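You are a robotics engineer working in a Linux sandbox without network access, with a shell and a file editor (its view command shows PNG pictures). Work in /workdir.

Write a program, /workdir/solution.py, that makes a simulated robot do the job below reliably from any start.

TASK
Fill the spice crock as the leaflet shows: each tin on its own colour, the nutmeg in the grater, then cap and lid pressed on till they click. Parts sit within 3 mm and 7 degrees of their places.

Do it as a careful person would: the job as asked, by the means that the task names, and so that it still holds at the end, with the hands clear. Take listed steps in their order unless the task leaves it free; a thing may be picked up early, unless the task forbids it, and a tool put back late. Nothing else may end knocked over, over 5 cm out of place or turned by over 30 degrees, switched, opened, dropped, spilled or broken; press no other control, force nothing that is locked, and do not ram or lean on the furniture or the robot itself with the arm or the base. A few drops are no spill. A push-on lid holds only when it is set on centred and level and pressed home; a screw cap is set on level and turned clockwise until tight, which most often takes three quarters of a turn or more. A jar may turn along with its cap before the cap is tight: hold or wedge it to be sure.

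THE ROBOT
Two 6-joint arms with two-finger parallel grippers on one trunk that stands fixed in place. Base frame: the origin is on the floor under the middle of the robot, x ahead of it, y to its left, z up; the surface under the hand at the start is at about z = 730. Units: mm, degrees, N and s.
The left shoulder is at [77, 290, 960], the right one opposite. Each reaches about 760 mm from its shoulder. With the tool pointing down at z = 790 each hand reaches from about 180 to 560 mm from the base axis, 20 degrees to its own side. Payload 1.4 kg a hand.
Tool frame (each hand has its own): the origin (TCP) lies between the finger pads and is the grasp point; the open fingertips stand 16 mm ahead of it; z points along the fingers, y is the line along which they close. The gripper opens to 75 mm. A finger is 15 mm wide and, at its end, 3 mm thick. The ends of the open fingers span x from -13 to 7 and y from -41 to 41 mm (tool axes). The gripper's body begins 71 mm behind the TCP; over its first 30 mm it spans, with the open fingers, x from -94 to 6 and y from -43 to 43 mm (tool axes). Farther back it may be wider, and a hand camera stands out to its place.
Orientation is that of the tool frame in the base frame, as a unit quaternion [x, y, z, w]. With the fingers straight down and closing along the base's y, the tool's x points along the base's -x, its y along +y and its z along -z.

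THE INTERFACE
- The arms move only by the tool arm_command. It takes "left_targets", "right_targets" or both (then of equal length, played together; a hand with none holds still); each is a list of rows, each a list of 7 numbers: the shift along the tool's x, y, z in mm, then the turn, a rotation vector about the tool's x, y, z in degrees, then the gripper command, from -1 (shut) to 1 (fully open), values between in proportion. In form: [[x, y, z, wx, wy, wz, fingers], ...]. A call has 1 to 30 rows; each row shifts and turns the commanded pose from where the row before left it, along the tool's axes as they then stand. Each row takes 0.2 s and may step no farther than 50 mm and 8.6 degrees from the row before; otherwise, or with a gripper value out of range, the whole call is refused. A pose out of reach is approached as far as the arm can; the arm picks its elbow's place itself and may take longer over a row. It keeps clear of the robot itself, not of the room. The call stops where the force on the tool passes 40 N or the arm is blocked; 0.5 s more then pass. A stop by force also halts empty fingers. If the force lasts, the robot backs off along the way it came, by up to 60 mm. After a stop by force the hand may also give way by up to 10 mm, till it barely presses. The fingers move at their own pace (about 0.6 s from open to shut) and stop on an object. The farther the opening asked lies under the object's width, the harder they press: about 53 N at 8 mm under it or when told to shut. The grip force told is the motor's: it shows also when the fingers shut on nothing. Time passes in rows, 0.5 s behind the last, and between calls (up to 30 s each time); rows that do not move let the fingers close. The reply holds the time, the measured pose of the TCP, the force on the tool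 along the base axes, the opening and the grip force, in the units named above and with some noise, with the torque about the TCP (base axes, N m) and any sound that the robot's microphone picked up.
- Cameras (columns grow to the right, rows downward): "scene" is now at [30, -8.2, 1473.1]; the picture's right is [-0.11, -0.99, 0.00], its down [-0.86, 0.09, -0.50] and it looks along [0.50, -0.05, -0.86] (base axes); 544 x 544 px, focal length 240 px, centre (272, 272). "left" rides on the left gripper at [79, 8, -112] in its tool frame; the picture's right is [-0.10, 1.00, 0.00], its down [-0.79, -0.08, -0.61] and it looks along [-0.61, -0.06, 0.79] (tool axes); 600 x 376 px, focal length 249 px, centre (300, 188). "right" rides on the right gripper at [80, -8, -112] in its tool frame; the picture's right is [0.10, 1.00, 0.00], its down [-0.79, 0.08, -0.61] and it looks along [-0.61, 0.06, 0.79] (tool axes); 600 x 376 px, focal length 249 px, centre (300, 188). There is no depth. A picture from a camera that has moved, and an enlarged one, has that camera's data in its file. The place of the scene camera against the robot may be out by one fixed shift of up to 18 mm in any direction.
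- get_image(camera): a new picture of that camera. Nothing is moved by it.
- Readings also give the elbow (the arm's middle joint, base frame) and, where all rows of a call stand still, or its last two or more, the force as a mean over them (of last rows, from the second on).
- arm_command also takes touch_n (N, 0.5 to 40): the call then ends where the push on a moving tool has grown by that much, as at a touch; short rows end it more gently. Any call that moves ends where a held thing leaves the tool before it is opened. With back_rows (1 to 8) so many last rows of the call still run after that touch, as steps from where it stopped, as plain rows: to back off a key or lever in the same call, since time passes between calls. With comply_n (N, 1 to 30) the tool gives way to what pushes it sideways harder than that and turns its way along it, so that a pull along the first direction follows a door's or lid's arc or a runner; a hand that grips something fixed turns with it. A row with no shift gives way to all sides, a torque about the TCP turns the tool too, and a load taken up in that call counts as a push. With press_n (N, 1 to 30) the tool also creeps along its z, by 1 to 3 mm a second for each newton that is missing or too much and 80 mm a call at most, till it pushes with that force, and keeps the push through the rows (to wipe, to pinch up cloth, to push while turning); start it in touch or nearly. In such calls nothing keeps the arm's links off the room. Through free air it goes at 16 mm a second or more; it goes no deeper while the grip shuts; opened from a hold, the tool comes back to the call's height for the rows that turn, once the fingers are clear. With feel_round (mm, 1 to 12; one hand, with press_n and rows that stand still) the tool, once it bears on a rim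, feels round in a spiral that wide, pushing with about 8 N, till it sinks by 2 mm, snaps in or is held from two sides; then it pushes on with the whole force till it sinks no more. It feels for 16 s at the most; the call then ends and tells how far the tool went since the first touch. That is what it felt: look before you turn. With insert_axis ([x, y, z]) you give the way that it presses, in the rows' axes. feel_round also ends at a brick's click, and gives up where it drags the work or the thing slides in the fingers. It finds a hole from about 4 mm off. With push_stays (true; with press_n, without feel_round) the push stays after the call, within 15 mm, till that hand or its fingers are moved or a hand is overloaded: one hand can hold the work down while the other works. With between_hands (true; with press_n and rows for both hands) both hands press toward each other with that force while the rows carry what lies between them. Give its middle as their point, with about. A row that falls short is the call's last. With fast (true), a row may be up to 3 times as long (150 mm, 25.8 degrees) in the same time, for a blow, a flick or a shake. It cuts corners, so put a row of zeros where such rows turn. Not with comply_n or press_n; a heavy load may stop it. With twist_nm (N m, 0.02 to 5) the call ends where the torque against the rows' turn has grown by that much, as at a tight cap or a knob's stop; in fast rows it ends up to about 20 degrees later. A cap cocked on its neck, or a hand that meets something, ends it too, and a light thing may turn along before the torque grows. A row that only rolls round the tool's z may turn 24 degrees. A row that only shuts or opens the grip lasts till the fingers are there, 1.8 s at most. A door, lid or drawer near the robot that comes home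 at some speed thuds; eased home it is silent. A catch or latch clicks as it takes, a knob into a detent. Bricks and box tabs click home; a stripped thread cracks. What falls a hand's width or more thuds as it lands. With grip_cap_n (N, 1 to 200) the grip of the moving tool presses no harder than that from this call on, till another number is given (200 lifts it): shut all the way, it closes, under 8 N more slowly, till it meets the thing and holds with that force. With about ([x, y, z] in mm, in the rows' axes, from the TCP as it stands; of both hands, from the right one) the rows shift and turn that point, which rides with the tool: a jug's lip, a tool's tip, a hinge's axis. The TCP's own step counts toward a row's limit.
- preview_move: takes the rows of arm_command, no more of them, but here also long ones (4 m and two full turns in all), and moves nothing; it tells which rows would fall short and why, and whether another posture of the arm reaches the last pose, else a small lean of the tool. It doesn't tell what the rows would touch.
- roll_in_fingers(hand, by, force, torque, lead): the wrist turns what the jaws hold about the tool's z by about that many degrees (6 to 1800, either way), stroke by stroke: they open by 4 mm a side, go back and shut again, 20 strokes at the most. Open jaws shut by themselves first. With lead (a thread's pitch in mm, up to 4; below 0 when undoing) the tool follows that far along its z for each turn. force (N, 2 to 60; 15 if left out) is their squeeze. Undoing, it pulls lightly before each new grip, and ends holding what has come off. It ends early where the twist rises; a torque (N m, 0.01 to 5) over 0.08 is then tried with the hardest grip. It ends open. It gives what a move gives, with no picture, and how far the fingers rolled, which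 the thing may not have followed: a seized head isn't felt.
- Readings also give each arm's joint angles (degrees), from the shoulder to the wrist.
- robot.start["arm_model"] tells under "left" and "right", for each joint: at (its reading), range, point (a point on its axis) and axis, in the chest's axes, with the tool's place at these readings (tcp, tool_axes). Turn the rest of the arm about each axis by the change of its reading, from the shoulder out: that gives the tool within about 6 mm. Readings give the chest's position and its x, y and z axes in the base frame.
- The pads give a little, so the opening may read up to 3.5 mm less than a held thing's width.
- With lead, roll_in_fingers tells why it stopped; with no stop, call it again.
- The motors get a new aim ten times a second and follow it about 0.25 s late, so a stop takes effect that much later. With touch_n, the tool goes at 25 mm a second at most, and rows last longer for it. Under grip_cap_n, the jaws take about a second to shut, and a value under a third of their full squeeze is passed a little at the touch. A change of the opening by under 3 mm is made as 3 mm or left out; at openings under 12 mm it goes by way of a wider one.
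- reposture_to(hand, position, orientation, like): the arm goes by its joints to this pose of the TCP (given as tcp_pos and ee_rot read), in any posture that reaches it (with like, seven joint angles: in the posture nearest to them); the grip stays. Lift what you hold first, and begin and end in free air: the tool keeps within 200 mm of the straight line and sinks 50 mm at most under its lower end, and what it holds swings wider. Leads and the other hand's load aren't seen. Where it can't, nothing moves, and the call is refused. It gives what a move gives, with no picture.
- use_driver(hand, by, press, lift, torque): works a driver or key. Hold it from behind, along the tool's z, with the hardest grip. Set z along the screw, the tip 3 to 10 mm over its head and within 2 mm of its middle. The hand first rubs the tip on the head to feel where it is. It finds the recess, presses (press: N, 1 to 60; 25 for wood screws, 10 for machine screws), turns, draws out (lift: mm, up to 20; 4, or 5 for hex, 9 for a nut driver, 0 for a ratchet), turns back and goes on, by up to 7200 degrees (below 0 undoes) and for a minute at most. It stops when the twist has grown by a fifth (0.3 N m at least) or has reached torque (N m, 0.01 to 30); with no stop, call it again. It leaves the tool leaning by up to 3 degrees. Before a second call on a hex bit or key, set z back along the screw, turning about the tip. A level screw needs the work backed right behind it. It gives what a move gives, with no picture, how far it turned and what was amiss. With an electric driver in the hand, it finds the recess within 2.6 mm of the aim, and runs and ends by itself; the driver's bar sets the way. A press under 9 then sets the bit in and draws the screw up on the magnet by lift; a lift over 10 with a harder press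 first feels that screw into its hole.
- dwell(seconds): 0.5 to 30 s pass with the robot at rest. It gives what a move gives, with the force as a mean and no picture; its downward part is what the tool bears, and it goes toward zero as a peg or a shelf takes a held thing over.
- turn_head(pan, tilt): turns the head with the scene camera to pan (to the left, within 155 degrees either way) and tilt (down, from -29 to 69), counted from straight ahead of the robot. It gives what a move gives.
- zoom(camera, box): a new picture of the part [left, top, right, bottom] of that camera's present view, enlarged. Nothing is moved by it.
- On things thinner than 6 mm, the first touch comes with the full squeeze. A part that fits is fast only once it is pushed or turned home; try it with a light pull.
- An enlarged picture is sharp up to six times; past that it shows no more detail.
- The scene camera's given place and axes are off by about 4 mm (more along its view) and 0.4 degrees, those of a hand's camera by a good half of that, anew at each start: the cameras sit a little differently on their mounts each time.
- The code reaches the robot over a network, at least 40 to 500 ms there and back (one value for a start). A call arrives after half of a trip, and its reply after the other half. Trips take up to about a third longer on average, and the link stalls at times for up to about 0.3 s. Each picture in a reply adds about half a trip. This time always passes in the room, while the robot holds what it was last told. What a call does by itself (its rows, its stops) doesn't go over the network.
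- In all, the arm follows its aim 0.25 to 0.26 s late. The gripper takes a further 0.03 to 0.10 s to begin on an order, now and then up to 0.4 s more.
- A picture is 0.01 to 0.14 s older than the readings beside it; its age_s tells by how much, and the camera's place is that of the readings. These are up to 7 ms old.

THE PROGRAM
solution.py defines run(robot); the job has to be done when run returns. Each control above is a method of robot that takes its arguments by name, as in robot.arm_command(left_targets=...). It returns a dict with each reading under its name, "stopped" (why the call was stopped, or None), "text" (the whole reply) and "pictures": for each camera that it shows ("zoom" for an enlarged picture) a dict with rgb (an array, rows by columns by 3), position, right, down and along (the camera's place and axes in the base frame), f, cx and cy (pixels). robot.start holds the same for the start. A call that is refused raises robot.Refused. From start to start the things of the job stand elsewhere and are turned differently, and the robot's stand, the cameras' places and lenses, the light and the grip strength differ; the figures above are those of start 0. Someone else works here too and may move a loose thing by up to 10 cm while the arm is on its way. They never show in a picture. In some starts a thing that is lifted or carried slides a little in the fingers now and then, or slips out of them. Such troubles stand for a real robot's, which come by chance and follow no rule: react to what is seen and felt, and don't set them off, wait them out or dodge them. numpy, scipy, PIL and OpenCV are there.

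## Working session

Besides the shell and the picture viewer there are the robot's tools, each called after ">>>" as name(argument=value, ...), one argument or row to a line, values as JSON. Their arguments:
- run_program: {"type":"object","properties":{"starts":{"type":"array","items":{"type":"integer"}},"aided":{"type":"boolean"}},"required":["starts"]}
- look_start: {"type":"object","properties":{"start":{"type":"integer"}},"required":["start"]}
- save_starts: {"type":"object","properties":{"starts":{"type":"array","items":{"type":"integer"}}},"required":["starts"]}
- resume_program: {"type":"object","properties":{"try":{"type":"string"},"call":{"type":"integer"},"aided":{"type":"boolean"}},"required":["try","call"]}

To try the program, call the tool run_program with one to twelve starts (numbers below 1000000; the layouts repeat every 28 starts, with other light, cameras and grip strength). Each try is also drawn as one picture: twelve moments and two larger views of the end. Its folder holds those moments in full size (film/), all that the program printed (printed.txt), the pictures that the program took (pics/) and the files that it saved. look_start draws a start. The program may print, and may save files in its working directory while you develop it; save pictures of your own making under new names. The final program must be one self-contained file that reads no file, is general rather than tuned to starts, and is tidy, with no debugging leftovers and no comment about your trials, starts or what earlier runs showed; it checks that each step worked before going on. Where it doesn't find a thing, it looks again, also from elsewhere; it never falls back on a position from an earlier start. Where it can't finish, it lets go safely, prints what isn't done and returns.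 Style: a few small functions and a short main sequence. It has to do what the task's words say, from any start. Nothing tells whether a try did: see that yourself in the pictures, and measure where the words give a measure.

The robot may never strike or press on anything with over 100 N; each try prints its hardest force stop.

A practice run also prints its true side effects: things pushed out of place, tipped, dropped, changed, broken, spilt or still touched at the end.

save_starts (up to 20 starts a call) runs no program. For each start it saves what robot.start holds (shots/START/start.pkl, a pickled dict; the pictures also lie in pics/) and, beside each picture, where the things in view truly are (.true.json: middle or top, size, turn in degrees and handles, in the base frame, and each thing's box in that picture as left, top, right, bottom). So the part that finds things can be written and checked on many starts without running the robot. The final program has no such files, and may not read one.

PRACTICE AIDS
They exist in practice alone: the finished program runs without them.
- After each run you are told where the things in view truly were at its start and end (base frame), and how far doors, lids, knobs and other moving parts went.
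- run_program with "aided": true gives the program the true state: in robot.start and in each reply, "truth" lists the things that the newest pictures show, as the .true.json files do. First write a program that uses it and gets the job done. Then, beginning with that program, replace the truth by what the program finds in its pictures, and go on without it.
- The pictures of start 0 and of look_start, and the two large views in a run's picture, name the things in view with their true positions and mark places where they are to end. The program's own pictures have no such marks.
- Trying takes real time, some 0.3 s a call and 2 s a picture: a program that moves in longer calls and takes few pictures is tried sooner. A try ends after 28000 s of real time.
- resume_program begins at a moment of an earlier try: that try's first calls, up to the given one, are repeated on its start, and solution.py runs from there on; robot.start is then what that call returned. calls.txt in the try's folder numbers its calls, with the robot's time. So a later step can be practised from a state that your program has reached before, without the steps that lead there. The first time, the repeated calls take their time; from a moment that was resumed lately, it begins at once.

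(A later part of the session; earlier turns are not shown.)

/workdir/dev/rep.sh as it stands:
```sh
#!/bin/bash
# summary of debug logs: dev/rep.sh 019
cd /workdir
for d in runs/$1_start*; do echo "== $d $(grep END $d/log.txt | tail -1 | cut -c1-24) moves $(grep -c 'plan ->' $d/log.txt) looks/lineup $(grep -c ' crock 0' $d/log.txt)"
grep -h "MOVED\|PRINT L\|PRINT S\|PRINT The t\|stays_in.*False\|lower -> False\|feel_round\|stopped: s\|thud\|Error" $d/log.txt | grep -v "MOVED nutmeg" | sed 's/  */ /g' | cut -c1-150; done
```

>>> run_program(
  starts=[85,89,90,93,96,98,99,100,101,103,109,110],
  aided=true,
)

```text
start 85: the program ran to its end; ended at 1118 s after 499 calls; force stops 0; side effects: none; picture: runs/024_start85/film.png
truly, at the start (base frame, mm): round spice crock middle [536.0, -19.0, 759.0], turned -90.0 degrees; paprika wedge tin middle [385.0, -307.0, 752.0], turned 84.0 degrees; ginger wedge tin middle [587.0, -354.0, 764.0], turned -150.0 degrees; bay wedge tin middle [489.0, -360.0, 764.0], turned 150.0 degrees; turmeric wedge tin middle [589.0, -178.0, 764.0], turned 170.0 degrees; sumac wedge tin middle [443.0, -467.0, 764.0], turned -173.0 degrees; mace wedge tin middle [587.0, -272.0, 764.0], turned 135.0 degrees; juniper wedge tin middle [595.0, -483.0, 764.0], turned -16.0 degrees; cloves wedge tin middle [487.0, -246.0, 764.0], turned 107.0 degrees; nutmeg grater middle [392.0, 454.0, 746.0], turned -92.0 degrees; grater cap middle [500.0, 447.0, 749.0], turned 24.0 degrees; spice crock lid middle [541.0, 203.0, 775.0], turned -90.0 degrees; grey work board middle [540.0, -19.0, 738.0], turned -90.0 degrees
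truly, at the end (base frame, mm): round spice crock middle [537.0, -19.0, 759.0], turned -90.0 degrees; paprika wedge tin middle [537.0, -71.0, 772.0], turned -91.0 degrees; ginger wedge tin middle [574.0, -56.0, 772.0], turned -45.0 degrees; bay wedge tin middle [591.0, -18.0, 772.0], turned 0.0 degrees; turmeric wedge tin middle [576.0, 19.0, 772.0], turned 44.0 degrees; mace wedge tin middle [499.0, 20.0, 772.0], turned 135.0 degrees; juniper wedge tin middle [484.0, -18.0, 772.0], turned 180.0 degrees; cloves wedge tin middle [499.0, -56.0, 772.0], turned -137.0 degrees; nutmeg grater middle [537.0, -19.0, 771.0], turned 157.0 degrees; grater cap middle [537.0, -19.0, 789.0], turned 0.0 degrees; spice crock lid middle [537.0, -19.0, 803.0], turned -112.0 degrees
Looking again: the grater is not where it was.
The crock is filled and closed.

start 89: the program crashed; ended at 20 s after 8 calls; force stops 0; side effects: none; picture: runs/024_start89/film.png
truly, at the start (base frame, mm): round spice crock middle [523.0, -60.0, 759.0], turned -90.0 degrees; paprika wedge tin middle [468.0, -284.0, 764.0], turned -115.0 degrees; ginger wedge tin middle [577.0, -395.0, 764.0], turned -150.0 degrees; bay wedge tin middle [372.0, -381.0, 752.0], turned -172.0 degrees; turmeric wedge tin middle [578.0, -219.0, 764.0], turned 170.0 degrees; sumac wedge tin middle [473.0, -529.0, 764.0], turned 10.0 degrees; mace wedge tin middle [576.0, -313.0, 764.0], turned 135.0 degrees; juniper wedge tin middle [575.0, -543.0, 761.0], turned -101.0 degrees; cloves wedge tin middle [360.0, -275.0, 752.0], turned 29.0 degrees; nutmeg grater middle [673.0, 376.0, 745.0], turned 85.0 degrees; whole nutmeg middle [499.0, 325.0, 752.0], turned 22.0 degrees; grater cap middle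 [443.0, 361.0, 749.0], turned -139.0 degrees; spice crock lid middle [558.0, 180.0, 775.0], turned 5.0 degrees
truly, at the end (base frame, mm): round spice crock middle [523.0, -60.0, 759.0], turned -90.0 degrees; paprika wedge tin middle [468.0, -284.0, 764.0], turned -115.0 degrees; ginger wedge tin middle [577.0, -395.0, 764.0], turned -150.0 degrees; bay wedge tin middle [372.0, -381.0, 752.0], turned -172.0 degrees; turmeric wedge tin middle [578.0, -219.0, 764.0], turned 170.0 degrees; sumac wedge tin middle [473.0, -529.0, 764.0], turned 10.0 degrees; mace wedge tin middle [576.0, -313.0, 764.0], turned 135.0 degrees; juniper wedge tin middle [575.0, -543.0, 761.0], turned -101.0 degrees; cloves wedge tin middle [360.0, -275.0, 752.0], turned 29.0 degrees; nutmeg grater middle [673.0, 376.0, 745.0], turned 85.0 degrees; whole nutmeg middle [499.0, 325.0, 752.0], turned 22.0 degrees; grater cap middle [443.0, 361.0, 749.0], turned -139.0 degrees; spice crock lid middle [558.0, 180.0, 775.0], turned 5.0 degrees
Stopped: the left arm falls short. Not in place: grater, nutmeg, cap, turmeric, bay, ginger, paprika, cloves, juniper, mace, sumac, lid.
Traceback (most recent call last):
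  File "solution.py", line 1321, in run
    pickle.dump(dict(views=_D['views'], truth=_D['truth'], bays=_D['scene'].bays), open('views.pkl', 'wb'))
                                                                ~~^^^^^^^^^
KeyError: 'scene'

start 90: the program ran to its end; ended at 841 s after 399 calls; force stops 0; side effects: none; picture: runs/024_start90/film.png
truly, at the start (base frame, mm): round spice crock middle [455.0, 0.0, 759.0], turned -87.0 degrees; paprika wedge tin middle [424.0, -250.0, 764.0], turned -177.0 degrees; ginger wedge tin middle [525.0, -332.0, 764.0], turned -147.0 degrees; bay wedge tin middle [336.0, -261.0, 756.0], turned 77.0 degrees; turmeric wedge tin middle [518.0, -157.0, 764.0], turned 173.0 degrees; sumac wedge tin middle [408.0, -456.0, 764.0], turned -23.0 degrees; mace wedge tin middle [520.0, -250.0, 764.0], turned 138.0 degrees; juniper wedge tin middle [516.0, -458.0, 764.0], turned -99.0 degrees; cloves wedge tin middle [382.0, -159.0, 764.0], turned -104.0 degrees; nutmeg grater middle [356.0, 513.0, 746.0], turned -175.0 degrees; whole nutmeg middle [523.0, 451.0, 752.0], turned 56.0 degrees; grater cap middle [470.0, 436.0, 749.0], turned 31.0 degrees; spice crock lid middle [449.0, 222.0, 775.0], turned -87.0 degrees; grey work board middle [459.0, 0.0, 738.0], turned -87.0 degrees
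truly, at the end (base frame, mm): round spice crock middle [456.0, -1.0, 759.0], turned -87.0 degrees; paprika wedge tin middle [458.0, -52.0, 772.0], turned -87.0 degrees; ginger wedge tin middle [494.0, -35.0, 772.0], turned -43.0 degrees; bay wedge tin middle [509.0, 3.0, 772.0], turned 3.0 degrees; turmeric wedge tin middle [493.0, 38.0, 772.0], turned 48.0 degrees; mace wedge tin middle [417.0, 35.0, 772.0], turned 138.0 degrees; cloves wedge tin middle [421.0, -40.0, 772.0], turned -132.0 degrees; nutmeg grater middle [457.0, -1.0, 771.0], turned 61.0 degrees; whole nutmeg middle [455.0, 1.0, 764.0], turned -19.0 degrees; grater cap middle [457.0, -1.0, 789.0], turned -20.0 degrees; spice crock lid middle [456.0, -1.0, 803.0], turned -88.0 degrees
Looking again: the turmeric is not where it was.
The crock is filled and closed.

start 93: the program ran to its end; ended at 882 s after 383 calls; force stops 0; side effects: none; picture: runs/024_start93/film.png
truly, at the start (base frame, mm): round spice crock middle [473.0, 43.0, 759.0], turned -90.0 degrees; paprika wedge tin middle [406.0, -247.0, 764.0], turned -162.0 degrees; ginger wedge tin middle [524.0, -292.0, 764.0], turned -150.0 degrees; bay wedge tin middle [316.0, -299.0, 752.0], turned 82.0 degrees; turmeric wedge tin middle [516.0, -100.0, 764.0], turned 98.0 degrees; sumac wedge tin middle [403.0, -398.0, 764.0], turned -118.0 degrees; mace wedge tin middle [523.0, -210.0, 764.0], turned 135.0 degrees; juniper wedge tin middle [523.0, -450.0, 759.0], turned 104.0 degrees; cloves wedge tin middle [330.0, -107.0, 752.0], turned -139.0 degrees; nutmeg grater middle [381.0, 399.0, 763.0], turned -37.0 degrees; whole nutmeg middle [550.0, 361.0, 752.0], turned 64.0 degrees; grater cap middle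 [474.0, 521.0, 746.0], turned -118.0 degrees; spice crock lid middle [376.0, 258.0, 775.0], turned -4.0 degrees; grey work board middle [477.0, 43.0, 738.0], turned -90.0 degrees
truly, at the end (base frame, mm): round spice crock middle [473.0, 43.0, 759.0], turned -91.0 degrees; paprika wedge tin middle [473.0, -9.0, 772.0], turned -91.0 degrees; ginger wedge tin middle [512.0, 6.0, 772.0], turned -46.0 degrees; turmeric wedge tin middle [513.0, 80.0, 772.0], turned 44.0 degrees; mace wedge tin middle [436.0, 82.0, 772.0], turned 134.0 degrees; cloves wedge tin middle [437.0, 7.0, 772.0], turned -136.0 degrees; nutmeg grater middle [474.0, 44.0, 771.0], turned -86.0 degrees; whole nutmeg middle [472.0, 44.0, 764.0], turned 31.0 degrees; grater cap middle [474.0, 44.0, 789.0], turned 144.0 degrees; spice crock lid middle [473.0, 43.0, 803.0], turned -41.0 degrees
Looking again: the bay is not where it was.
The crock is filled and closed.

start 96: the program ran to its end; ended at 972 s after 428 calls; force stops 0; side effects: none; picture: runs/024_start96/film.png
truly, at the start (base frame, mm): round spice crock middle [473.0, 40.0, 759.0], turned -90.0 degrees; paprika wedge tin middle [430.0, -208.0, 764.0], turned -180.0 degrees; ginger wedge tin middle [548.0, -327.0, 764.0], turned -92.0 degrees; bay wedge tin middle [429.0, -301.0, 764.0], turned 150.0 degrees; turmeric wedge tin middle [528.0, -119.0, 764.0], turned 170.0 degrees; sumac wedge tin middle [442.0, -453.0, 759.0], turned 64.0 degrees; mace wedge tin middle [562.0, -224.0, 764.0], turned -177.0 degrees; juniper wedge tin middle [568.0, -417.0, 764.0], turned 115.0 degrees; cloves wedge tin middle [331.0, -209.0, 752.0], turned 117.0 degrees; nutmeg grater middle [452.0, 547.0, 746.0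], turned -6.0 degrees; whole nutmeg middle [456.0, 496.0, 752.0], turned 9.0 degrees; grater cap middle [512.0, 428.0, 749.0], turned -2.0 degrees; spice crock lid middle [414.0, 260.0, 775.0], turned -9.0 degrees; grey work board middle [477.0, 40.0, 738.0], turned -90.0 degrees; spice crock leaflet middle [737.0, 142.0, 863.0], turned -96.0 degrees
truly, at the end (base frame, mm): round spice crock middle [482.0, 37.0, 759.0], turned -90.0 degrees; paprika wedge tin middle [483.0, -15.0, 772.0], turned -90.0 degrees; ginger wedge tin middle [520.0, 1.0, 772.0], turned -44.0 degrees; bay wedge tin middle [536.0, 38.0, 772.0], turned 0.0 degrees; turmeric wedge tin middle [520.0, 76.0, 772.0], turned 45.0 degrees; mace wedge tin middle [444.0, 75.0, 772.0], turned 135.0 degrees; juniper wedge tin middle [428.0, 37.0, 772.0], turned -180.0 degrees; cloves wedge tin middle [444.0, -1.0, 772.0], turned -135.0 degrees; nutmeg grater middle [483.0, 37.0, 771.0], turned -32.0 degrees; whole nutmeg middle [482.0, 39.0, 764.0], turned -51.0 degrees; grater cap middle [483.0, 37.0, 789.0], turned -67.0 degrees; spice crock lid middle [482.0, 37.0, 803.0], turned -22.0 degrees
The crock is filled and closed.

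start 98: the program ran to its end; ended at 968 s after 427 calls; force stops 0; side effects: none; picture: runs/024_start98/film.png
truly, at the start (base frame, mm): round spice crock middle [524.0, 52.0, 759.0], turned -90.0 degrees; paprika wedge tin middle [363.0, -185.0, 752.0], turned -77.0 degrees; ginger wedge tin middle [575.0, -283.0, 764.0], turned -150.0 degrees; bay wedge tin middle [369.0, -295.0, 748.0], turned -86.0 degrees; turmeric wedge tin middle [576.0, -106.0, 764.0], turned 24.0 degrees; sumac wedge tin middle [451.0, -398.0, 764.0], turned 14.0 degrees; mace wedge tin middle [575.0, -202.0, 764.0], turned 135.0 degrees; juniper wedge tin middle [555.0, -437.0, 759.0], turned 144.0 degrees; cloves wedge tin middle [474.0, -168.0, 764.0], turned -122.0 degrees; nutmeg grater middle [437.0, 506.0, 763.0], turned -169.0 degrees; whole nutmeg middle [429.0, 413.0, 752.0], turned 148.0 degrees; grater cap middle [563.0, 488.0, 749.0], turned -78.0 degrees; spice crock lid middle [530.0, 274.0, 775.0], turned -90.0 degrees; grey work board middle [528.0, 52.0, 738.0], turned -90.0 degrees
truly, at the end (base frame, mm): round spice crock middle [524.0, 52.0, 759.0], turned -91.0 degrees; paprika wedge tin middle [524.0, 0.0, 772.0], turned -91.0 degrees; ginger wedge tin middle [560.0, 15.0, 772.0], turned -46.0 degrees; bay wedge tin middle [578.0, 51.0, 772.0], turned -2.0 degrees; turmeric wedge tin middle [563.0, 89.0, 772.0], turned 44.0 degrees; sumac wedge tin middle [526.0, 106.0, 772.0], turned 89.0 degrees; mace wedge tin middle [488.0, 91.0, 772.0], turned 134.0 degrees; juniper wedge tin middle [471.0, 53.0, 772.0], turned 180.0 degrees; cloves wedge tin middle [488.0, 16.0, 772.0], turned -135.0 degrees; nutmeg grater middle [525.0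, 52.0, 771.0], turned 113.0 degrees; whole nutmeg middle [523.0, 54.0, 764.0], turned 90.0 degrees; grater cap middle [525.0, 52.0, 789.0], turned -145.0 degrees; spice crock lid middle [524.0, 52.0, 803.0], turned -113.0 degrees
Looking again: the bay is not where it was.
The crock is filled and closed.

start 99: the program ran to its end; ended at 1292 s after 347 calls; force stops 0; side effects: none; picture: runs/024_start99/film.png
truly, at the start (base frame, mm): round spice crock middle [484.0, -6.0, 759.0], turned -90.0 degrees; paprika wedge tin middle [440.0, -254.0, 764.0], turned 180.0 degrees; ginger wedge tin middle [537.0, -341.0, 764.0], turned -150.0 degrees; bay wedge tin middle [442.0, -331.0, 764.0], turned -173.0 degrees; turmeric wedge tin middle [538.0, -166.0, 764.0], turned 170.0 degrees; sumac wedge tin middle [399.0, -437.0, 764.0], turned 138.0 degrees; mace wedge tin middle [536.0, -259.0, 764.0], turned 135.0 degrees; juniper wedge tin middle [543.0, -453.0, 764.0], turned -30.0 degrees; cloves wedge tin middle [336.0, -155.0, 748.0], turned -92.0 degrees; nutmeg grater middle [587.0, 397.0, 763.0], turned 101.0 degrees; whole nutmeg middle [588.0, 335.0, 752.0], turned -152.0 degrees; grater cap middle [525.0, 475.0, 744.0], turned -52.0 degrees; spice crock lid middle [449.0, 229.0, 775.0], turned 175.0 degrees
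truly, at the end (base frame, mm): round spice crock middle [484.0, -6.0, 759.0], turned -90.0 degrees; paprika wedge tin middle [437.0, -261.0, 764.0], turned 173.0 degrees; ginger wedge tin middle [537.0, -341.0, 764.0], turned -150.0 degrees; bay wedge tin middle [506.0, -146.0, 760.0], turned 161.0 degrees; turmeric wedge tin middle [523.0, 31.0, 772.0], turned 45.0 degrees; sumac wedge tin middle [399.0, -437.0, 764.0], turned 138.0 degrees; mace wedge tin middle [536.0, -259.0, 764.0], turned 135.0 degrees; juniper wedge tin middle [543.0, -453.0, 764.0], turned -30.0 degrees; cloves wedge tin middle [336.0, -155.0, 748.0], turned -92.0 degrees; nutmeg grater middle [485.0, -7.0, 771.0], turned 57.0 degrees; whole nutmeg middle [485.0, -7.0, 764.0], turned 165.0 degrees; grater cap middle [485.0, -7.0, 789.0], turned -170.0 degrees; spice crock lid middle [449.0, 229.0, 775.0], turned 175.0 degrees
Looking again: stopped in row 18 (right hand): the held thing left the tool; the commanded pose is now the measured one.
Looking again: the bay is not where it was.
  return _methods._mean(a, axis=axis, dtype=dtype,
  ret = um.true_divide(
Looking again: the bay is not where it was.
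Looking again: the bay is not where it was.
Looking again: the bay is not where it was.
Looking again: the bay is not where it was.
Looking again: the bay is not to be seen.
Looking again: the bay is not where it was.
Looking again: the bay is not to be seen.
Looking again: the bay is not where it was.
Looking again: the bay is not to be seen.
Stopped: the same step fails again and again. Not in place: bay, ginger, paprika, cloves, juniper, mace, sumac, lid.

start 100: the program ran to its end; ended at 802 s after 392 calls; force stops 0; side effects: none; picture: runs/024_start100/film.png
truly, at the start (base frame, mm): round spice crock middle [476.0, -10.0, 759.0], turned -90.0 degrees; paprika wedge tin middle [390.0, -158.0, 764.0], turned 4.0 degrees; ginger wedge tin middle [532.0, -345.0, 764.0], turned -150.0 degrees; bay wedge tin middle [355.0, -352.0, 760.0], turned 155.0 degrees; turmeric wedge tin middle [532.0, -169.0, 764.0], turned 170.0 degrees; sumac wedge tin middle [380.0, -450.0, 764.0], turned -50.0 degrees; mace wedge tin middle [530.0, -263.0, 764.0], turned 135.0 degrees; juniper wedge tin middle [532.0, -470.0, 764.0], turned -101.0 degrees; cloves wedge tin middle [324.0, -258.0, 752.0], turned -1.0 degrees; nutmeg grater middle [405.0, 341.0, 763.0], turned 139.0 degrees; whole nutmeg middle [413.0, 434.0, 752.0], turned 61.0 degrees; grater cap middle [470.0, 442.0, 749.0], turned 81.0 degrees; spice crock lid middle [479.0, 212.0, 775.0], turned -90.0 degrees; grey work board middle [480.0, -10.0, 738.0], turned -90.0 degrees
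truly, at the end (base frame, mm): round spice crock middle [477.0, -10.0, 759.0], turned -90.0 degrees; paprika wedge tin middle [477.0, -62.0, 772.0], turned -90.0 degrees; ginger wedge tin middle [515.0, -47.0, 772.0], turned -45.0 degrees; bay wedge tin middle [530.0, -10.0, 772.0], turned -1.0 degrees; turmeric wedge tin middle [515.0, 27.0, 772.0], turned 45.0 degrees; sumac wedge tin middle [477.0, 44.0, 772.0], turned 90.0 degrees; mace wedge tin middle [439.0, 28.0, 772.0], turned 135.0 degrees; juniper wedge tin middle [423.0, -9.0, 772.0], turned 180.0 degrees; cloves wedge tin middle [438.0, -47.0, 772.0], turned -135.0 degrees; nutmeg grater middle [478.0, -10.0, 771.0], turned 80.0 degrees; whole nutmeg middle [478.0, -11.0, 764.0], turned -1.0 degrees; grater cap middle [478.0, -10.0, 789.0], turned -20.0 degrees; spice crock lid middle [477.0, -10.0, 803.0], turned -102.0 degrees
The crock is filled and closed.

start 101: the program ran to its end; ended at 872 s after 388 calls; force stops 0; side effects: none; picture: runs/024_start101/film.png
truly, at the start (base frame, mm): round spice crock middle [473.0, 40.0, 759.0], turned -90.0 degrees; paprika wedge tin middle [413.0, -186.0, 764.0], turned -179.0 degrees; ginger wedge tin middle [527.0, -295.0, 764.0], turned -150.0 degrees; bay wedge tin middle [325.0, -247.0, 752.0], turned 135.0 degrees; turmeric wedge tin middle [528.0, -119.0, 764.0], turned 170.0 degrees; sumac wedge tin middle [402.0, -399.0, 764.0], turned -7.0 degrees; mace wedge tin middle [526.0, -213.0, 764.0], turned 135.0 degrees; juniper wedge tin middle [558.0, -393.0, 764.0], turned 104.0 degrees; cloves wedge tin middle [329.0, -125.0, 752.0], turned -161.0 degrees; nutmeg grater middle [512.0, 502.0, 763.0], turned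 -84.0 degrees; grater cap middle [399.0, 488.0, 749.0], turned -19.0 degrees; spice crock lid middle [365.0, 289.0, 775.0], turned 166.0 degrees; grey work board middle [477.0, 40.0, 738.0], turned -90.0 degrees
truly, at the end (base frame, mm): round spice crock middle [474.0, 40.0, 759.0], turned -90.0 degrees; paprika wedge tin middle [473.0, -12.0, 772.0], turned -90.0 degrees; ginger wedge tin middle [510.0, 4.0, 772.0], turned -45.0 degrees; bay wedge tin middle [528.0, 40.0, 772.0], turned -1.0 degrees; turmeric wedge tin middle [512.0, 78.0, 772.0], turned 45.0 degrees; mace wedge tin middle [436.0, 79.0, 772.0], turned 135.0 degrees; juniper wedge tin middle [420.0, 41.0, 772.0], turned -180.0 degrees; cloves wedge tin middle [437.0, 3.0, 772.0], turned -135.0 degrees; nutmeg grater middle [474.0, 40.0, 771.0], turned -135.0 degrees; grater cap middle [474.0, 40.0, 789.0], turned -101.0 degrees; spice crock lid middle [474.0, 40.0, 803.0], turned 144.0 degrees
The crock is filled and closed.

start 103: the program ran to its end; ended at 936 s after 457 calls; force stops 0; side effects: none; picture: runs/024_start103/film.png
truly, at the start (base frame, mm): round spice crock middle [523.0, 40.0, 759.0], turned -90.0 degrees; paprika wedge tin middle [424.0, -120.0, 764.0], turned 82.0 degrees; ginger wedge tin middle [588.0, -308.0, 764.0], turned -98.0 degrees; bay wedge tin middle [484.0, -275.0, 764.0], turned -96.0 degrees; turmeric wedge tin middle [578.0, -119.0, 764.0], turned 170.0 degrees; sumac wedge tin middle [428.0, -468.0, 748.0], turned -4.0 degrees; mace wedge tin middle [576.0, -213.0, 764.0], turned 135.0 degrees; juniper wedge tin middle [622.0, -405.0, 764.0], turned -37.0 degrees; cloves wedge tin middle [374.0, -252.0, 752.0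], turned 50.0 degrees; nutmeg grater middle [611.0, 486.0, 763.0], turned 78.0 degrees; whole nutmeg middle [427.0, 458.0, 752.0], turned -160.0 degrees; grater cap middle [619.0, 312.0, 749.0], turned -147.0 degrees; spice crock lid middle [437.0, 268.0, 775.0], turned 7.0 degrees; grey work board middle [527.0, 40.0, 738.0], turned -90.0 degrees
truly, at the end (base frame, mm): round spice crock middle [523.0, 40.0, 759.0], turned -90.0 degrees; paprika wedge tin middle [524.0, -12.0, 772.0], turned -91.0 degrees; ginger wedge tin middle [562.0, 3.0, 772.0], turned -45.0 degrees; bay wedge tin middle [577.0, 41.0, 772.0], turned 1.0 degrees; turmeric wedge tin middle [562.0, 78.0, 772.0], turned 44.0 degrees; mace wedge tin middle [486.0, 79.0, 772.0], turned 135.0 degrees; juniper wedge tin middle [471.0, 40.0, 772.0], turned -180.0 degrees; cloves wedge tin middle [487.0, 4.0, 772.0], turned -135.0 degrees; nutmeg grater middle [524.0, 40.0, 771.0], turned 48.0 degrees; whole nutmeg middle [521.0, 40.0, 764.0], turned 152.0 degrees; grater cap middle [524.0, 40.0, 789.0], turned -170.0 degrees; spice crock lid middle [523.0, 40.0, 803.0], turned -40.0 degrees
Looking again: stopped in row 12 (right hand): the held thing left the tool; the commanded pose is now the measured one.
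The crock is filled and closed.

start 109: the program ran to its end; ended at 994 s after 422 calls; force stops 0; side effects: none; picture: runs/024_start109/film.png
truly, at the start (base frame, mm): round spice crock middle [470.0, -19.0, 759.0], turned -90.0 degrees; paprika wedge tin middle [426.0, -267.0, 764.0], turned 180.0 degrees; ginger wedge tin middle [522.0, -354.0, 764.0], turned -150.0 degrees; bay wedge tin middle [396.0, -345.0, 764.0], turned -101.0 degrees; turmeric wedge tin middle [524.0, -179.0, 764.0], turned 170.0 degrees; sumac wedge tin middle [407.0, -470.0, 764.0], turned 6.0 degrees; mace wedge tin middle [522.0, -273.0, 764.0], turned 135.0 degrees; juniper wedge tin middle [549.0, -463.0, 764.0], turned 27.0 degrees; cloves wedge tin middle [348.0, -184.0, 757.0], turned -72.0 degrees; nutmeg grater middle [328.0, 346.0, 745.0], turned 88.0 degrees; whole nutmeg middle [431.0, 378.0, 752.0], turned 91.0 degrees; grater cap middle [431.0, 432.0, 749.0], turned 119.0 degrees; spice crock lid middle [475.0, 203.0, 775.0], turned -90.0 degrees; grey work board middle [474.0, -19.0, 738.0], turned -90.0 degrees
truly, at the end (base frame, mm): round spice crock middle [470.0, -19.0, 759.0], turned -90.0 degrees; paprika wedge tin middle [470.0, -72.0, 772.0], turned -91.0 degrees; ginger wedge tin middle [507.0, -56.0, 772.0], turned -45.0 degrees; bay wedge tin middle [524.0, -19.0, 772.0], turned 0.0 degrees; turmeric wedge tin middle [509.0, 18.0, 772.0], turned 45.0 degrees; sumac wedge tin middle [470.0, 35.0, 772.0], turned 90.0 degrees; mace wedge tin middle [432.0, 19.0, 772.0], turned 135.0 degrees; juniper wedge tin middle [416.0, -20.0, 772.0], turned -180.0 degrees; cloves wedge tin middle [434.0, -56.0, 772.0], turned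 -135.0 degrees; nutmeg grater middle [471.0, -20.0, 771.0], turned 18.0 degrees; whole nutmeg middle [471.0, -20.0, 764.0], turned 74.0 degrees; grater cap middle [471.0, -20.0, 789.0], turned 63.0 degrees; spice crock lid middle [470.0, -19.0, 803.0], turned -113.0 degrees
The crock is filled and closed.

start 110: the program did not end by itself; ended at 779 s after 376 calls; force stops 0; side effects: none; picture: runs/024_start110/film.png
truly, at the start (base frame, mm): round spice crock middle [472.0, -12.0, 759.0], turned -90.0 degrees; paprika wedge tin middle [389.0, -328.0, 764.0], turned 81.0 degrees; ginger wedge tin middle [526.0, -346.0, 764.0], turned -150.0 degrees; bay wedge tin middle [330.0, -235.0, 752.0], turned -138.0 degrees; turmeric wedge tin middle [527.0, -171.0, 764.0], turned 170.0 degrees; sumac wedge tin middle [354.0, -469.0, 761.0], turned -112.0 degrees; mace wedge tin middle [525.0, -264.0, 764.0], turned 135.0 degrees; juniper wedge tin middle [527.0, -438.0, 764.0], turned -170.0 degrees; cloves wedge tin middle [428.0, -172.0, 764.0], turned 160.0 degrees; nutmeg grater middle [340.0, 466.0, 746.0], turned -95.0 degrees; whole nutmeg middle [436.0, 448.0, 752.0], turned 97.0 degrees; grater cap middle [543.0, 401.0, 749.0], turned -20.0 degrees; spice crock lid middle [476.0, 210.0, 775.0], turned -90.0 degrees; grey work board middle [476.0, -12.0, 738.0], turned -90.0 degrees
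truly, at the end (base frame, mm): round spice crock middle [472.0, -12.0, 759.0], turned -90.0 degrees; paprika wedge tin middle [473.0, -64.0, 772.0], turned -90.0 degrees; ginger wedge tin middle [510.0, -48.0, 772.0], turned -45.0 degrees; bay wedge tin middle [525.0, -11.0, 772.0], turned 0.0 degrees; turmeric wedge tin middle [511.0, 26.0, 772.0], turned 45.0 degrees; sumac wedge tin middle [354.0, -469.0, 761.0], turned -112.0 degrees; mace wedge tin middle [434.0, 26.0, 772.0], turned 135.0 degrees; juniper wedge tin middle [418.0, -11.0, 772.0], turned -179.0 degrees; cloves wedge tin middle [434.0, -50.0, 772.0], turned -134.0 degrees; nutmeg grater middle [473.0, -12.0, 771.0], turned -46.0 degrees; whole nutmeg middle [471.0, -10.0, 764.0], turned 27.0 degrees; grater cap middle [473.0, -12.0, 789.0], turned -79.0 degrees; spice crock lid middle [476.0, 210.0, 775.0], turned -90.0 degrees
Looking again: the turmeric is not where it was.
```

```bash
cd /workdir; dev/rep.sh 024; echo; cat runs/024_start89/log.txt; cat runs/024_start89/calls.txt; tail -12 runs/024_start110/log.txt | cut -c1-200; dmesg 2>/dev/null | tail -5; free -m; cat /sys/fs/cgroup/memory.events 2>/dev/null
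```

```text
== runs/024_start100 END 799.0 real 1613.8502 moves 14 looks/lineup 72
== runs/024_start101 END 869.5 real 1793.3998 moves 14 looks/lineup 70
 CMD 275 {'press_n': 6, 'feel_round': 4} stopped: {'the left tool went since the first touch': [-0.2, -0.5, -0.5]} F [0.7, -0.6, 8.5] w 12.9 [439.4, -
== runs/024_start103 END 933.5 real 1977.8435 moves 17 looks/lineup 78
 CMD 348 {} stopped: stopped in row 12 (right hand): the held thing left the tool; the commanded pose is now the measured one {} F [-0.1, -0.6, -0.6] 
PRINT Looking again: stopped in row 12 (right hand): the held thing left the tool; the commanded pose is now the measured one.
== runs/024_start109 END 990.0 real 1915.5530 moves 15 looks/lineup 77
== runs/024_start110  moves 14 looks/lineup 70
PRINT Looking again: the turmeric is not where it was.
== runs/024_start85 END 1115.0 real 2262.995 moves 18 looks/lineup 91
PRINT Looking again: the grater is not where it was.
 CMD 87 {'press_n': 6, 'feel_round': 4} stopped: {'the right tool went since the first touch': [-0.7, 0.4, -1.0]} F [-2.9, -4.3, 9.4] w 29.5 [532.4, -
 lower -> False grater [ 4.2 2.3 16.5 0.8 -0.3]
== runs/024_start89 END 19.9 real 26.7707593 moves 0 looks/lineup 1
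PRINT Stopped: the left arm falls short. Not in place: grater, nutmeg, cap, turmeric, bay, ginger, paprika, cloves, juniper, mace, sumac, lid.
== runs/024_start90 END 838.1 real 1763.9224 moves 15 looks/lineup 73
PRINT Looking again: the turmeric is not where it was.
== runs/024_start93 END 879.5 real 1841.3809 moves 14 looks/lineup 72
PRINT Looking again: the bay is not where it was.
 CMD 246 {'press_n': 6, 'feel_round': 4} stopped: {'the left tool went since the first touch': [-0.1, -0.4, -0.7]} F [3.5, -2.8, 7.8] w 12.9 [433.7, -
 CMD 349 {'press_n': 6, 'feel_round': 4} stopped: {'the left tool went since the first touch': [0.0, -0.4, -0.2]} F [-5.3, 1.8, 6.6] w 12.9 [471.2, 94
== runs/024_start96 END 968.9 real 1935.6185 moves 15 looks/lineup 78
 MOVED crock [473.0, 40.0, 759.0] [477.0, 39.0, 759.0] 0
 MOVED crock [477.0, 39.0, 759.0] [482.0, 37.0, 759.0] 0
 CMD 70 {'press_n': 6, 'feel_round': 4} stopped: stopped in row 12 (left hand): it sank and bears again, or is held from two sides; the commanded pose
== runs/024_start98 END 964.6 real 1878.7645 moves 16 looks/lineup 74
PRINT Looking again: the bay is not where it was.
== runs/024_start99 END 1287.3 real 2596.709 moves 13 looks/lineup 52
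 MOVED paprika [440.0, -254.0, 764.0] [437.0, -261.0, 764.0] 0
 CMD 171 {} stopped: stopped in row 18 (right hand): the held thing left the tool; the commanded pose is now the measured one {} F [0.4, -0.6, -0.1] w
PRINT Looking again: stopped in row 18 (right hand): the held thing left the tool; the commanded pose is now the measured one.
PRINT Looking again: the bay is not where it was.
PRINT Looking again: the bay is not where it was.
PRINT Looking again: the bay is not where it was.
PRINT Looking again: the bay is not where it was.
PRINT Looking again: the bay is not where it was.
PRINT Looking again: the bay is not to be seen.
PRINT Looking again: the bay is not where it was.
PRINT Looking again: the bay is not to be seen.
PRINT Looking again: the bay is not where it was.
PRINT Looking again: the bay is not to be seen.
PRINT Stopped: the same step fails again and again. Not in place: bay, ginger, paprika, cloves, juniper, mace, sumac, lid.

v1 crock 0.71 [532.4 -57.5 754.9] tilt0.2 yaw44.6 moved [-0.   0.  -1.5 -0.1 -0.3  0.3]
v0 board 0.71 [535.  -58.4 754.9] tilt0.0 yaw-0.3 moved [ 0.1 -0.8 -0.   0.   0.  -0. ]
[6 #6] calibrate left
  TROUBLE the left arm falls short
PRINT Stopped: the left arm falls short. Not in place: grater, nutmeg, cap, turmeric, bay, ginger, paprika, cloves, juniper, mace, sumac, lid.
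END 
END 19.9 real 26.770759344100952 cpu 2.284427241
1 2.8 s arm_command
2 5.2 s arm_command
3 6.4 s turn_head
4 6.5 s get_image
5 6.7 s zoom
6 7.7 s zoom
7 14.4 s arm_command
8 19.9 s arm_command
  v158 crock 0.47 [480.5 -24.4 754.7] tilt0.4 yaw0.7 moved [ 1.2 -0.3  2.3  0.2  0.2  0.1]
  v159 tin 0.70 [440.2   9.7 817.1] tilt1.0 yaw136.4 moved [-0.2 -0.   0.   0.1  0.3  0. ]
  v159 crock 0.45 [477.8 -21.5 753.9] tilt0.3 yaw1.0 moved [-2.7  2.9 -0.8  0.3  0.1  0.3]
  v160 tin 0.67 [436.3  15.8 812.5] tilt0.7 yaw135.6 moved [ 0.1 -0.1  0.1 -0.1 -0.4 -0.3]
  v160 crock 0.48 [477.9 -21.  754.4] tilt0.5 yaw1.1 moved [ 0.1  0.5  0.5  0.3 -0.1  0.1]
  line_up -> [-1.5 -1.6 51.  -1.   0. ] true r53.1 z824.0 t1
  CMD 371 {'press_n': 6} stopped:  {} F [2.0, 2.1, 10.1] w 13.0 [430.1, 23.1, 798.8]
  press -> at [-1.1 -0.9 -1.7 -0.7 -0.1] F[-0.2 -0.3  2.4]
  lower -> True mace [-1.1 -0.9 -1.7 -0.7 -0.1]
v161 crock 0.62 [479.3 -23.9 752.4] tilt0.7 yaw0.6 moved [-0.   0.   0.  -0.  -0.1 -0. ]
v162 crock 0.55 [479.3 -24.1 752.4] tilt0.8 yaw0.5 moved [-0.  -0.   0.  -0.1 -0.  -0. ]
v162 tin 0.53 [439.   17.1 758.9] tilt2.4 yaw136.0 moved [-0.7  2.3  0.2  2.9  0.4  0.4]
               total        used        free      shared  buff/cache   available
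Mem:            3984         392        3302          13         528        3591
Swap:              0           0           0
```

```bash
cd /workdir; grep -n "plan -> bay" runs/024_start99/log.txt | head -3; awk '/plan -> bay/{f=1} f' runs/024_start99/log.txt | cut -c1-220 | head -70
```

```text
128:plan -> bay right lean 32 pick q[  6  54  89  30 -34 104] s370 put [528.4  12.1 755.3] q[ 27  29  41  34  27 -44] s484 final True
144:plan -> bay right lean 85 pick q[11 36 56 22  3 76] s455 put [ 318.5 -319.2  764.9] q[-26  72 124  53   2  85] s243 final False
153:plan -> bay right lean 85 pick q[ 26  26  40  13  -2 -57] s485 put [325.3 -12.7 756. ] q[ 56  40  71  29  -2 -50] s421 final False
plan -> bay right lean 32 pick q[  6  54  89  30 -34 104] s370 put [528.4  12.1 755.3] q[ 27  29  41  34  27 -44] s484 final True
[368 #160] pick right bay
  v73 tin 0.67 [ 435.1 -312.   742.1] tilt3.7 yaw-173.0 moved [ 6.8  1.5 -6.5  3.4 -0.4 -0.7]
  v74 tin 0.69 [ 435.3 -315.1  742.8] tilt3.5 yaw-172.9 moved [ 0.2 -3.1  0.6 -0.2 -0.   0.1]
  reach -> off [ 0.1  0.9 -1.1 -0.1  0.1 -0.1]
  set_fingers -> w 13.0
  v75 tin 0.71 [ 437.4 -315.8  769.2] tilt4.4 yaw-173.6 moved [-0.2 -1.8  0.7  0.8  0.1 -0.6]
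[398 #170] insert right bay
  MOVED paprika [440.0, -254.0, 764.0] [437.0, -261.0, 764.0] 0
  CMD 171 {} stopped: stopped in row 18 (right hand): the held thing left the tool; the commanded pose is now the measured one {} F [0.4, -0.6, -0.1] w 0.0 [481.5, -202.9, 862.0]
  TROUBLE stopped in row 18 (right hand): the held thing left the tool; the commanded pose is now the measured one
PRINT Looking again: stopped in row 18 (right hand): the held thing left the tool; the commanded pose is now the measured one.
[403 #171] let_go right bay
v76 crock 0.66 [473.   12.1 748.4] tilt0.3 yaw0.0 moved [-0.  0.  0.  0. -0. -0.]
v77 crock 0.64 [472.9  12.1 748.4] tilt0.2 yaw0.1 moved [-0. -0.  0. -0.  0. -0.]
survey -> v78 bay 0.26 [ 480.8 -118.4  776.9] tilt89.6 yaw5.5 | paprika 0.61 [ 422.6 -242.   748.7] tilt0.9 yaw173.3 | cloves 0.31
plan -> bay right lean 85 pick q[11 36 56 22  3 76] s455 put [ 318.5 -319.2  764.9] q[-26  72 124  53   2  85] s243 final False
[411 #180] pick right bay
  v82 tin 0.17 [ 500.5 -124.5  769.1] tilt92.4 yaw-179.4 moved [19.7 -6.1 -7.8  0.   5.5  4.5]
  TROUBLE the bay is not where it was
PRINT Looking again: the bay is not where it was.
v83 crock 0.66 [473.   12.1 748.4] tilt0.3 yaw0.0 moved [-0. -0.  0.  0. -0.  0.]
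v84 crock 0.64 [472.9  12.1 748.4] tilt0.2 yaw0.1 moved [-0. -0.  0. -0. -0. -0.]
survey -> v85 bay 0.16 [ 492.  -148.3  769.6] tilt90.9 yaw33.5 | cloves 0.31
survey -> v91 bay 0.20 [ 493.1 -155.2  768.1] tilt89.8 yaw177.0 | mace 0.73 [ 524.6 -245.9  748.6] tilt0.4 yaw135.6 | cloves 0.31
plan -> bay right lean 85 pick q[ 26  26  40  13  -2 -57] s485 put [325.3 -12.7 756. ] q[ 56  40  71  29  -2 -50] s421 final False
[513 #199] pick right bay
  v95 tin 0.21 [ 494.3 -159.8  766.7] tilt90.4 yaw176.7 moved [ 1.2 -4.6 -1.3 -0.5 -0.4 -0.1]
  TROUBLE the bay is not where it was
PRINT Looking again: the bay is not where it was.
v96 crock 0.66 [473.   12.1 748.4] tilt0.3 yaw0.0 moved [-0. -0.  0.  0. -0. -0.]
v97 crock 0.64 [472.9  12.1 748.4] tilt0.2 yaw0.1 moved [-0. -0.  0. -0. -0.  0.]
survey -> v98 bay 0.13 [ 447.2 -102.8  798.7] tilt91.0 yaw58.8 | mace 0.74 [ 523.1 -238.7  748.7] tilt0.5 yaw134.9 | cloves 0.31
survey -> v104 bay 0.14 [ 478.4 -132.1  768.8] tilt92.7 yaw-94.2 | cloves 0.31
plan -> bay right lean 85 pick q[ 5 19 34 17 35 15] s494 put [ 313.4 -376.6  756.8] q[  6  45  94  16 -11 -94] s353 final False
[616 #218] pick right bay
  v108 tin 0.18 [ 469.6 -125.2  777.1] tilt87.5 yaw-94.0 moved [-8.8  6.9  8.3  0.6 -5.2  2.3]
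  TROUBLE the bay is not where it was
PRINT Looking again: the bay is not where it was.
v109 crock 0.66 [473.   12.1 748.4] tilt0.3 yaw0.0 moved [-0.  0.  0.  0. -0. -0.]
v110 crock 0.64 [472.9  12.1 748.4] tilt0.2 yaw0.1 moved [-0. -0.  0. -0. -0. -0.]
survey -> v111 bay 0.13 [ 447.1 -102.2  799.2] tilt92.4 yaw58.3 | cloves 0.31
survey -> v117 bay 0.14 | cloves 0.31
plan -> bay right lean 85 pick q[12 39 59 25 13 48] s450 put [322.6 -74.1 757.1] q[ 48  38  68  17   3 -53] s428 final False
[718 #237] pick right bay
  v121 tin 0.11 [443.6 -77.9 820.9] tilt98.2 yaw54.6 moved [-3.9 23.9 21.5 10.8 -0.   0.2]
  TROUBLE the bay is not where it was
PRINT Looking again: the bay is not where it was.
v122 crock 0.66 [473.   12.1 748.4] tilt0.3 yaw0.0 moved [-0.  0.  0.  0. -0. -0.]
v123 crock 0.64 [472.9  12.1 748.4] tilt0.2 yaw0.1 moved [-0. -0.  0. -0. -0.  0.]
survey -> v124 bay 0.12 [ 482.  -118.9  776.8] tilt88.6 yaw-31.5 | cloves 0.31
survey -> v130 bay 0.13 [ 482.7 -148.   749. ] tilt1.0 yaw23.2 | cloves 0.31
plan -> bay right lean 32 pick q[ 14  57  97  72  13 -13] s341 put [528.4  12.2 755.3] q[ 34  38  60  55 -12  23] s447 final True
[819 #256] pick right bay
  v134 tin 0.15 [ 473.3 -143.4  752.2] tilt4.7 yaw25.8 moved [-9.4  4.6  3.2  2.9  2.2  2.5]
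  TROUBLE the bay is not where it was
PRINT Looking again: the bay is not where it was.
v135 crock 0.66 [473.   12.1 748.4] tilt0.3 yaw0.0 moved [-0.  0.  0.  0. -0. -0.]
v136 crock 0.64 [472.9  12.1 748.4] tilt0.2 yaw0.1 moved [-0. -0.  0. -0. -0. -0.]
survey -> v137 bay 0.12 | cloves 0.31
survey -> v143 bay 0.12 | cloves 0.31
TROUBLE the bay is not to be seen
PRINT Looking again: the bay is not to be seen.
v147 crock 0.66 [473.   12.1 748.4] tilt0.3 yaw0.0 moved [-0.  0.  0.  0. -0. -0.]
v148 crock 0.64 [472.9  12.1 748.4] tilt0.2 yaw0.1 moved [-0. -0.  0. -0. -0.  0.]
survey -> v149 bay 0.13 [ 481.9 -118.8  776.9] tilt89.1 yaw-18.1 | cloves 0.32
survey -> v155 bay 0.14 | cloves 0.31
plan -> bay right lean 70 pick q[ 5 32 54 19 17 76] s459 put [ 310.2 -317.9  764.9] q[-33  61 112  44  15  60] s287 final False
[1003 #291] pick right bay
  v159 tin 0.15 [ 497.8 -122.5  763.4] tilt77.7 yaw-80.7 moved [ 15.9  -3.5 -13.4 -11.6  -1.   -6.2]
```

```bash
cd /workdir; cat dev/mont.py | head -20; python3 dev/mont.py /tmp/g.png 3 1 runs/024_start99/fits/v075.jpg runs/024_start99/fits/v076.jpg runs/024_start99/fits/v082.jpg runs/024_start99/fits/v095.jpg runs/024_start99/fits/v134.jpg runs/024_start99/fits/v077.jpg
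```

```text
import sys
from PIL import Image,ImageDraw
def mont(files,out,cols=2,scale=1.0):
    ims=[Image.open(f).convert('RGB') if isinstance(f,str) else Image.fromarray(f) for f in files]
    ims=[i.resize((int(i.width*scale),int(i.height*scale)),Image.LANCZOS) for i in ims]
    w=max(i.width for i in ims);h=max(i.height for i in ims)
    W=Image.new('RGB',(w*cols,h*((len(ims)+cols-1)//cols)))
    for k,i in enumerate(ims):
        W.paste(i,((k%cols)*w,(k//cols)*h))
        if isinstance(files[k],str): ImageDraw.Draw(W).text(((k%cols)*w+3,(k//cols)*h+3),files[k].replace('runs/','').replace('pics/',''),fill=(255,0,255))
    W.save(out)
if __name__=='__main__':
    mont(sys.argv[4:],sys.argv[1],int(sys.argv[2]),float(sys.argv[3]))
```

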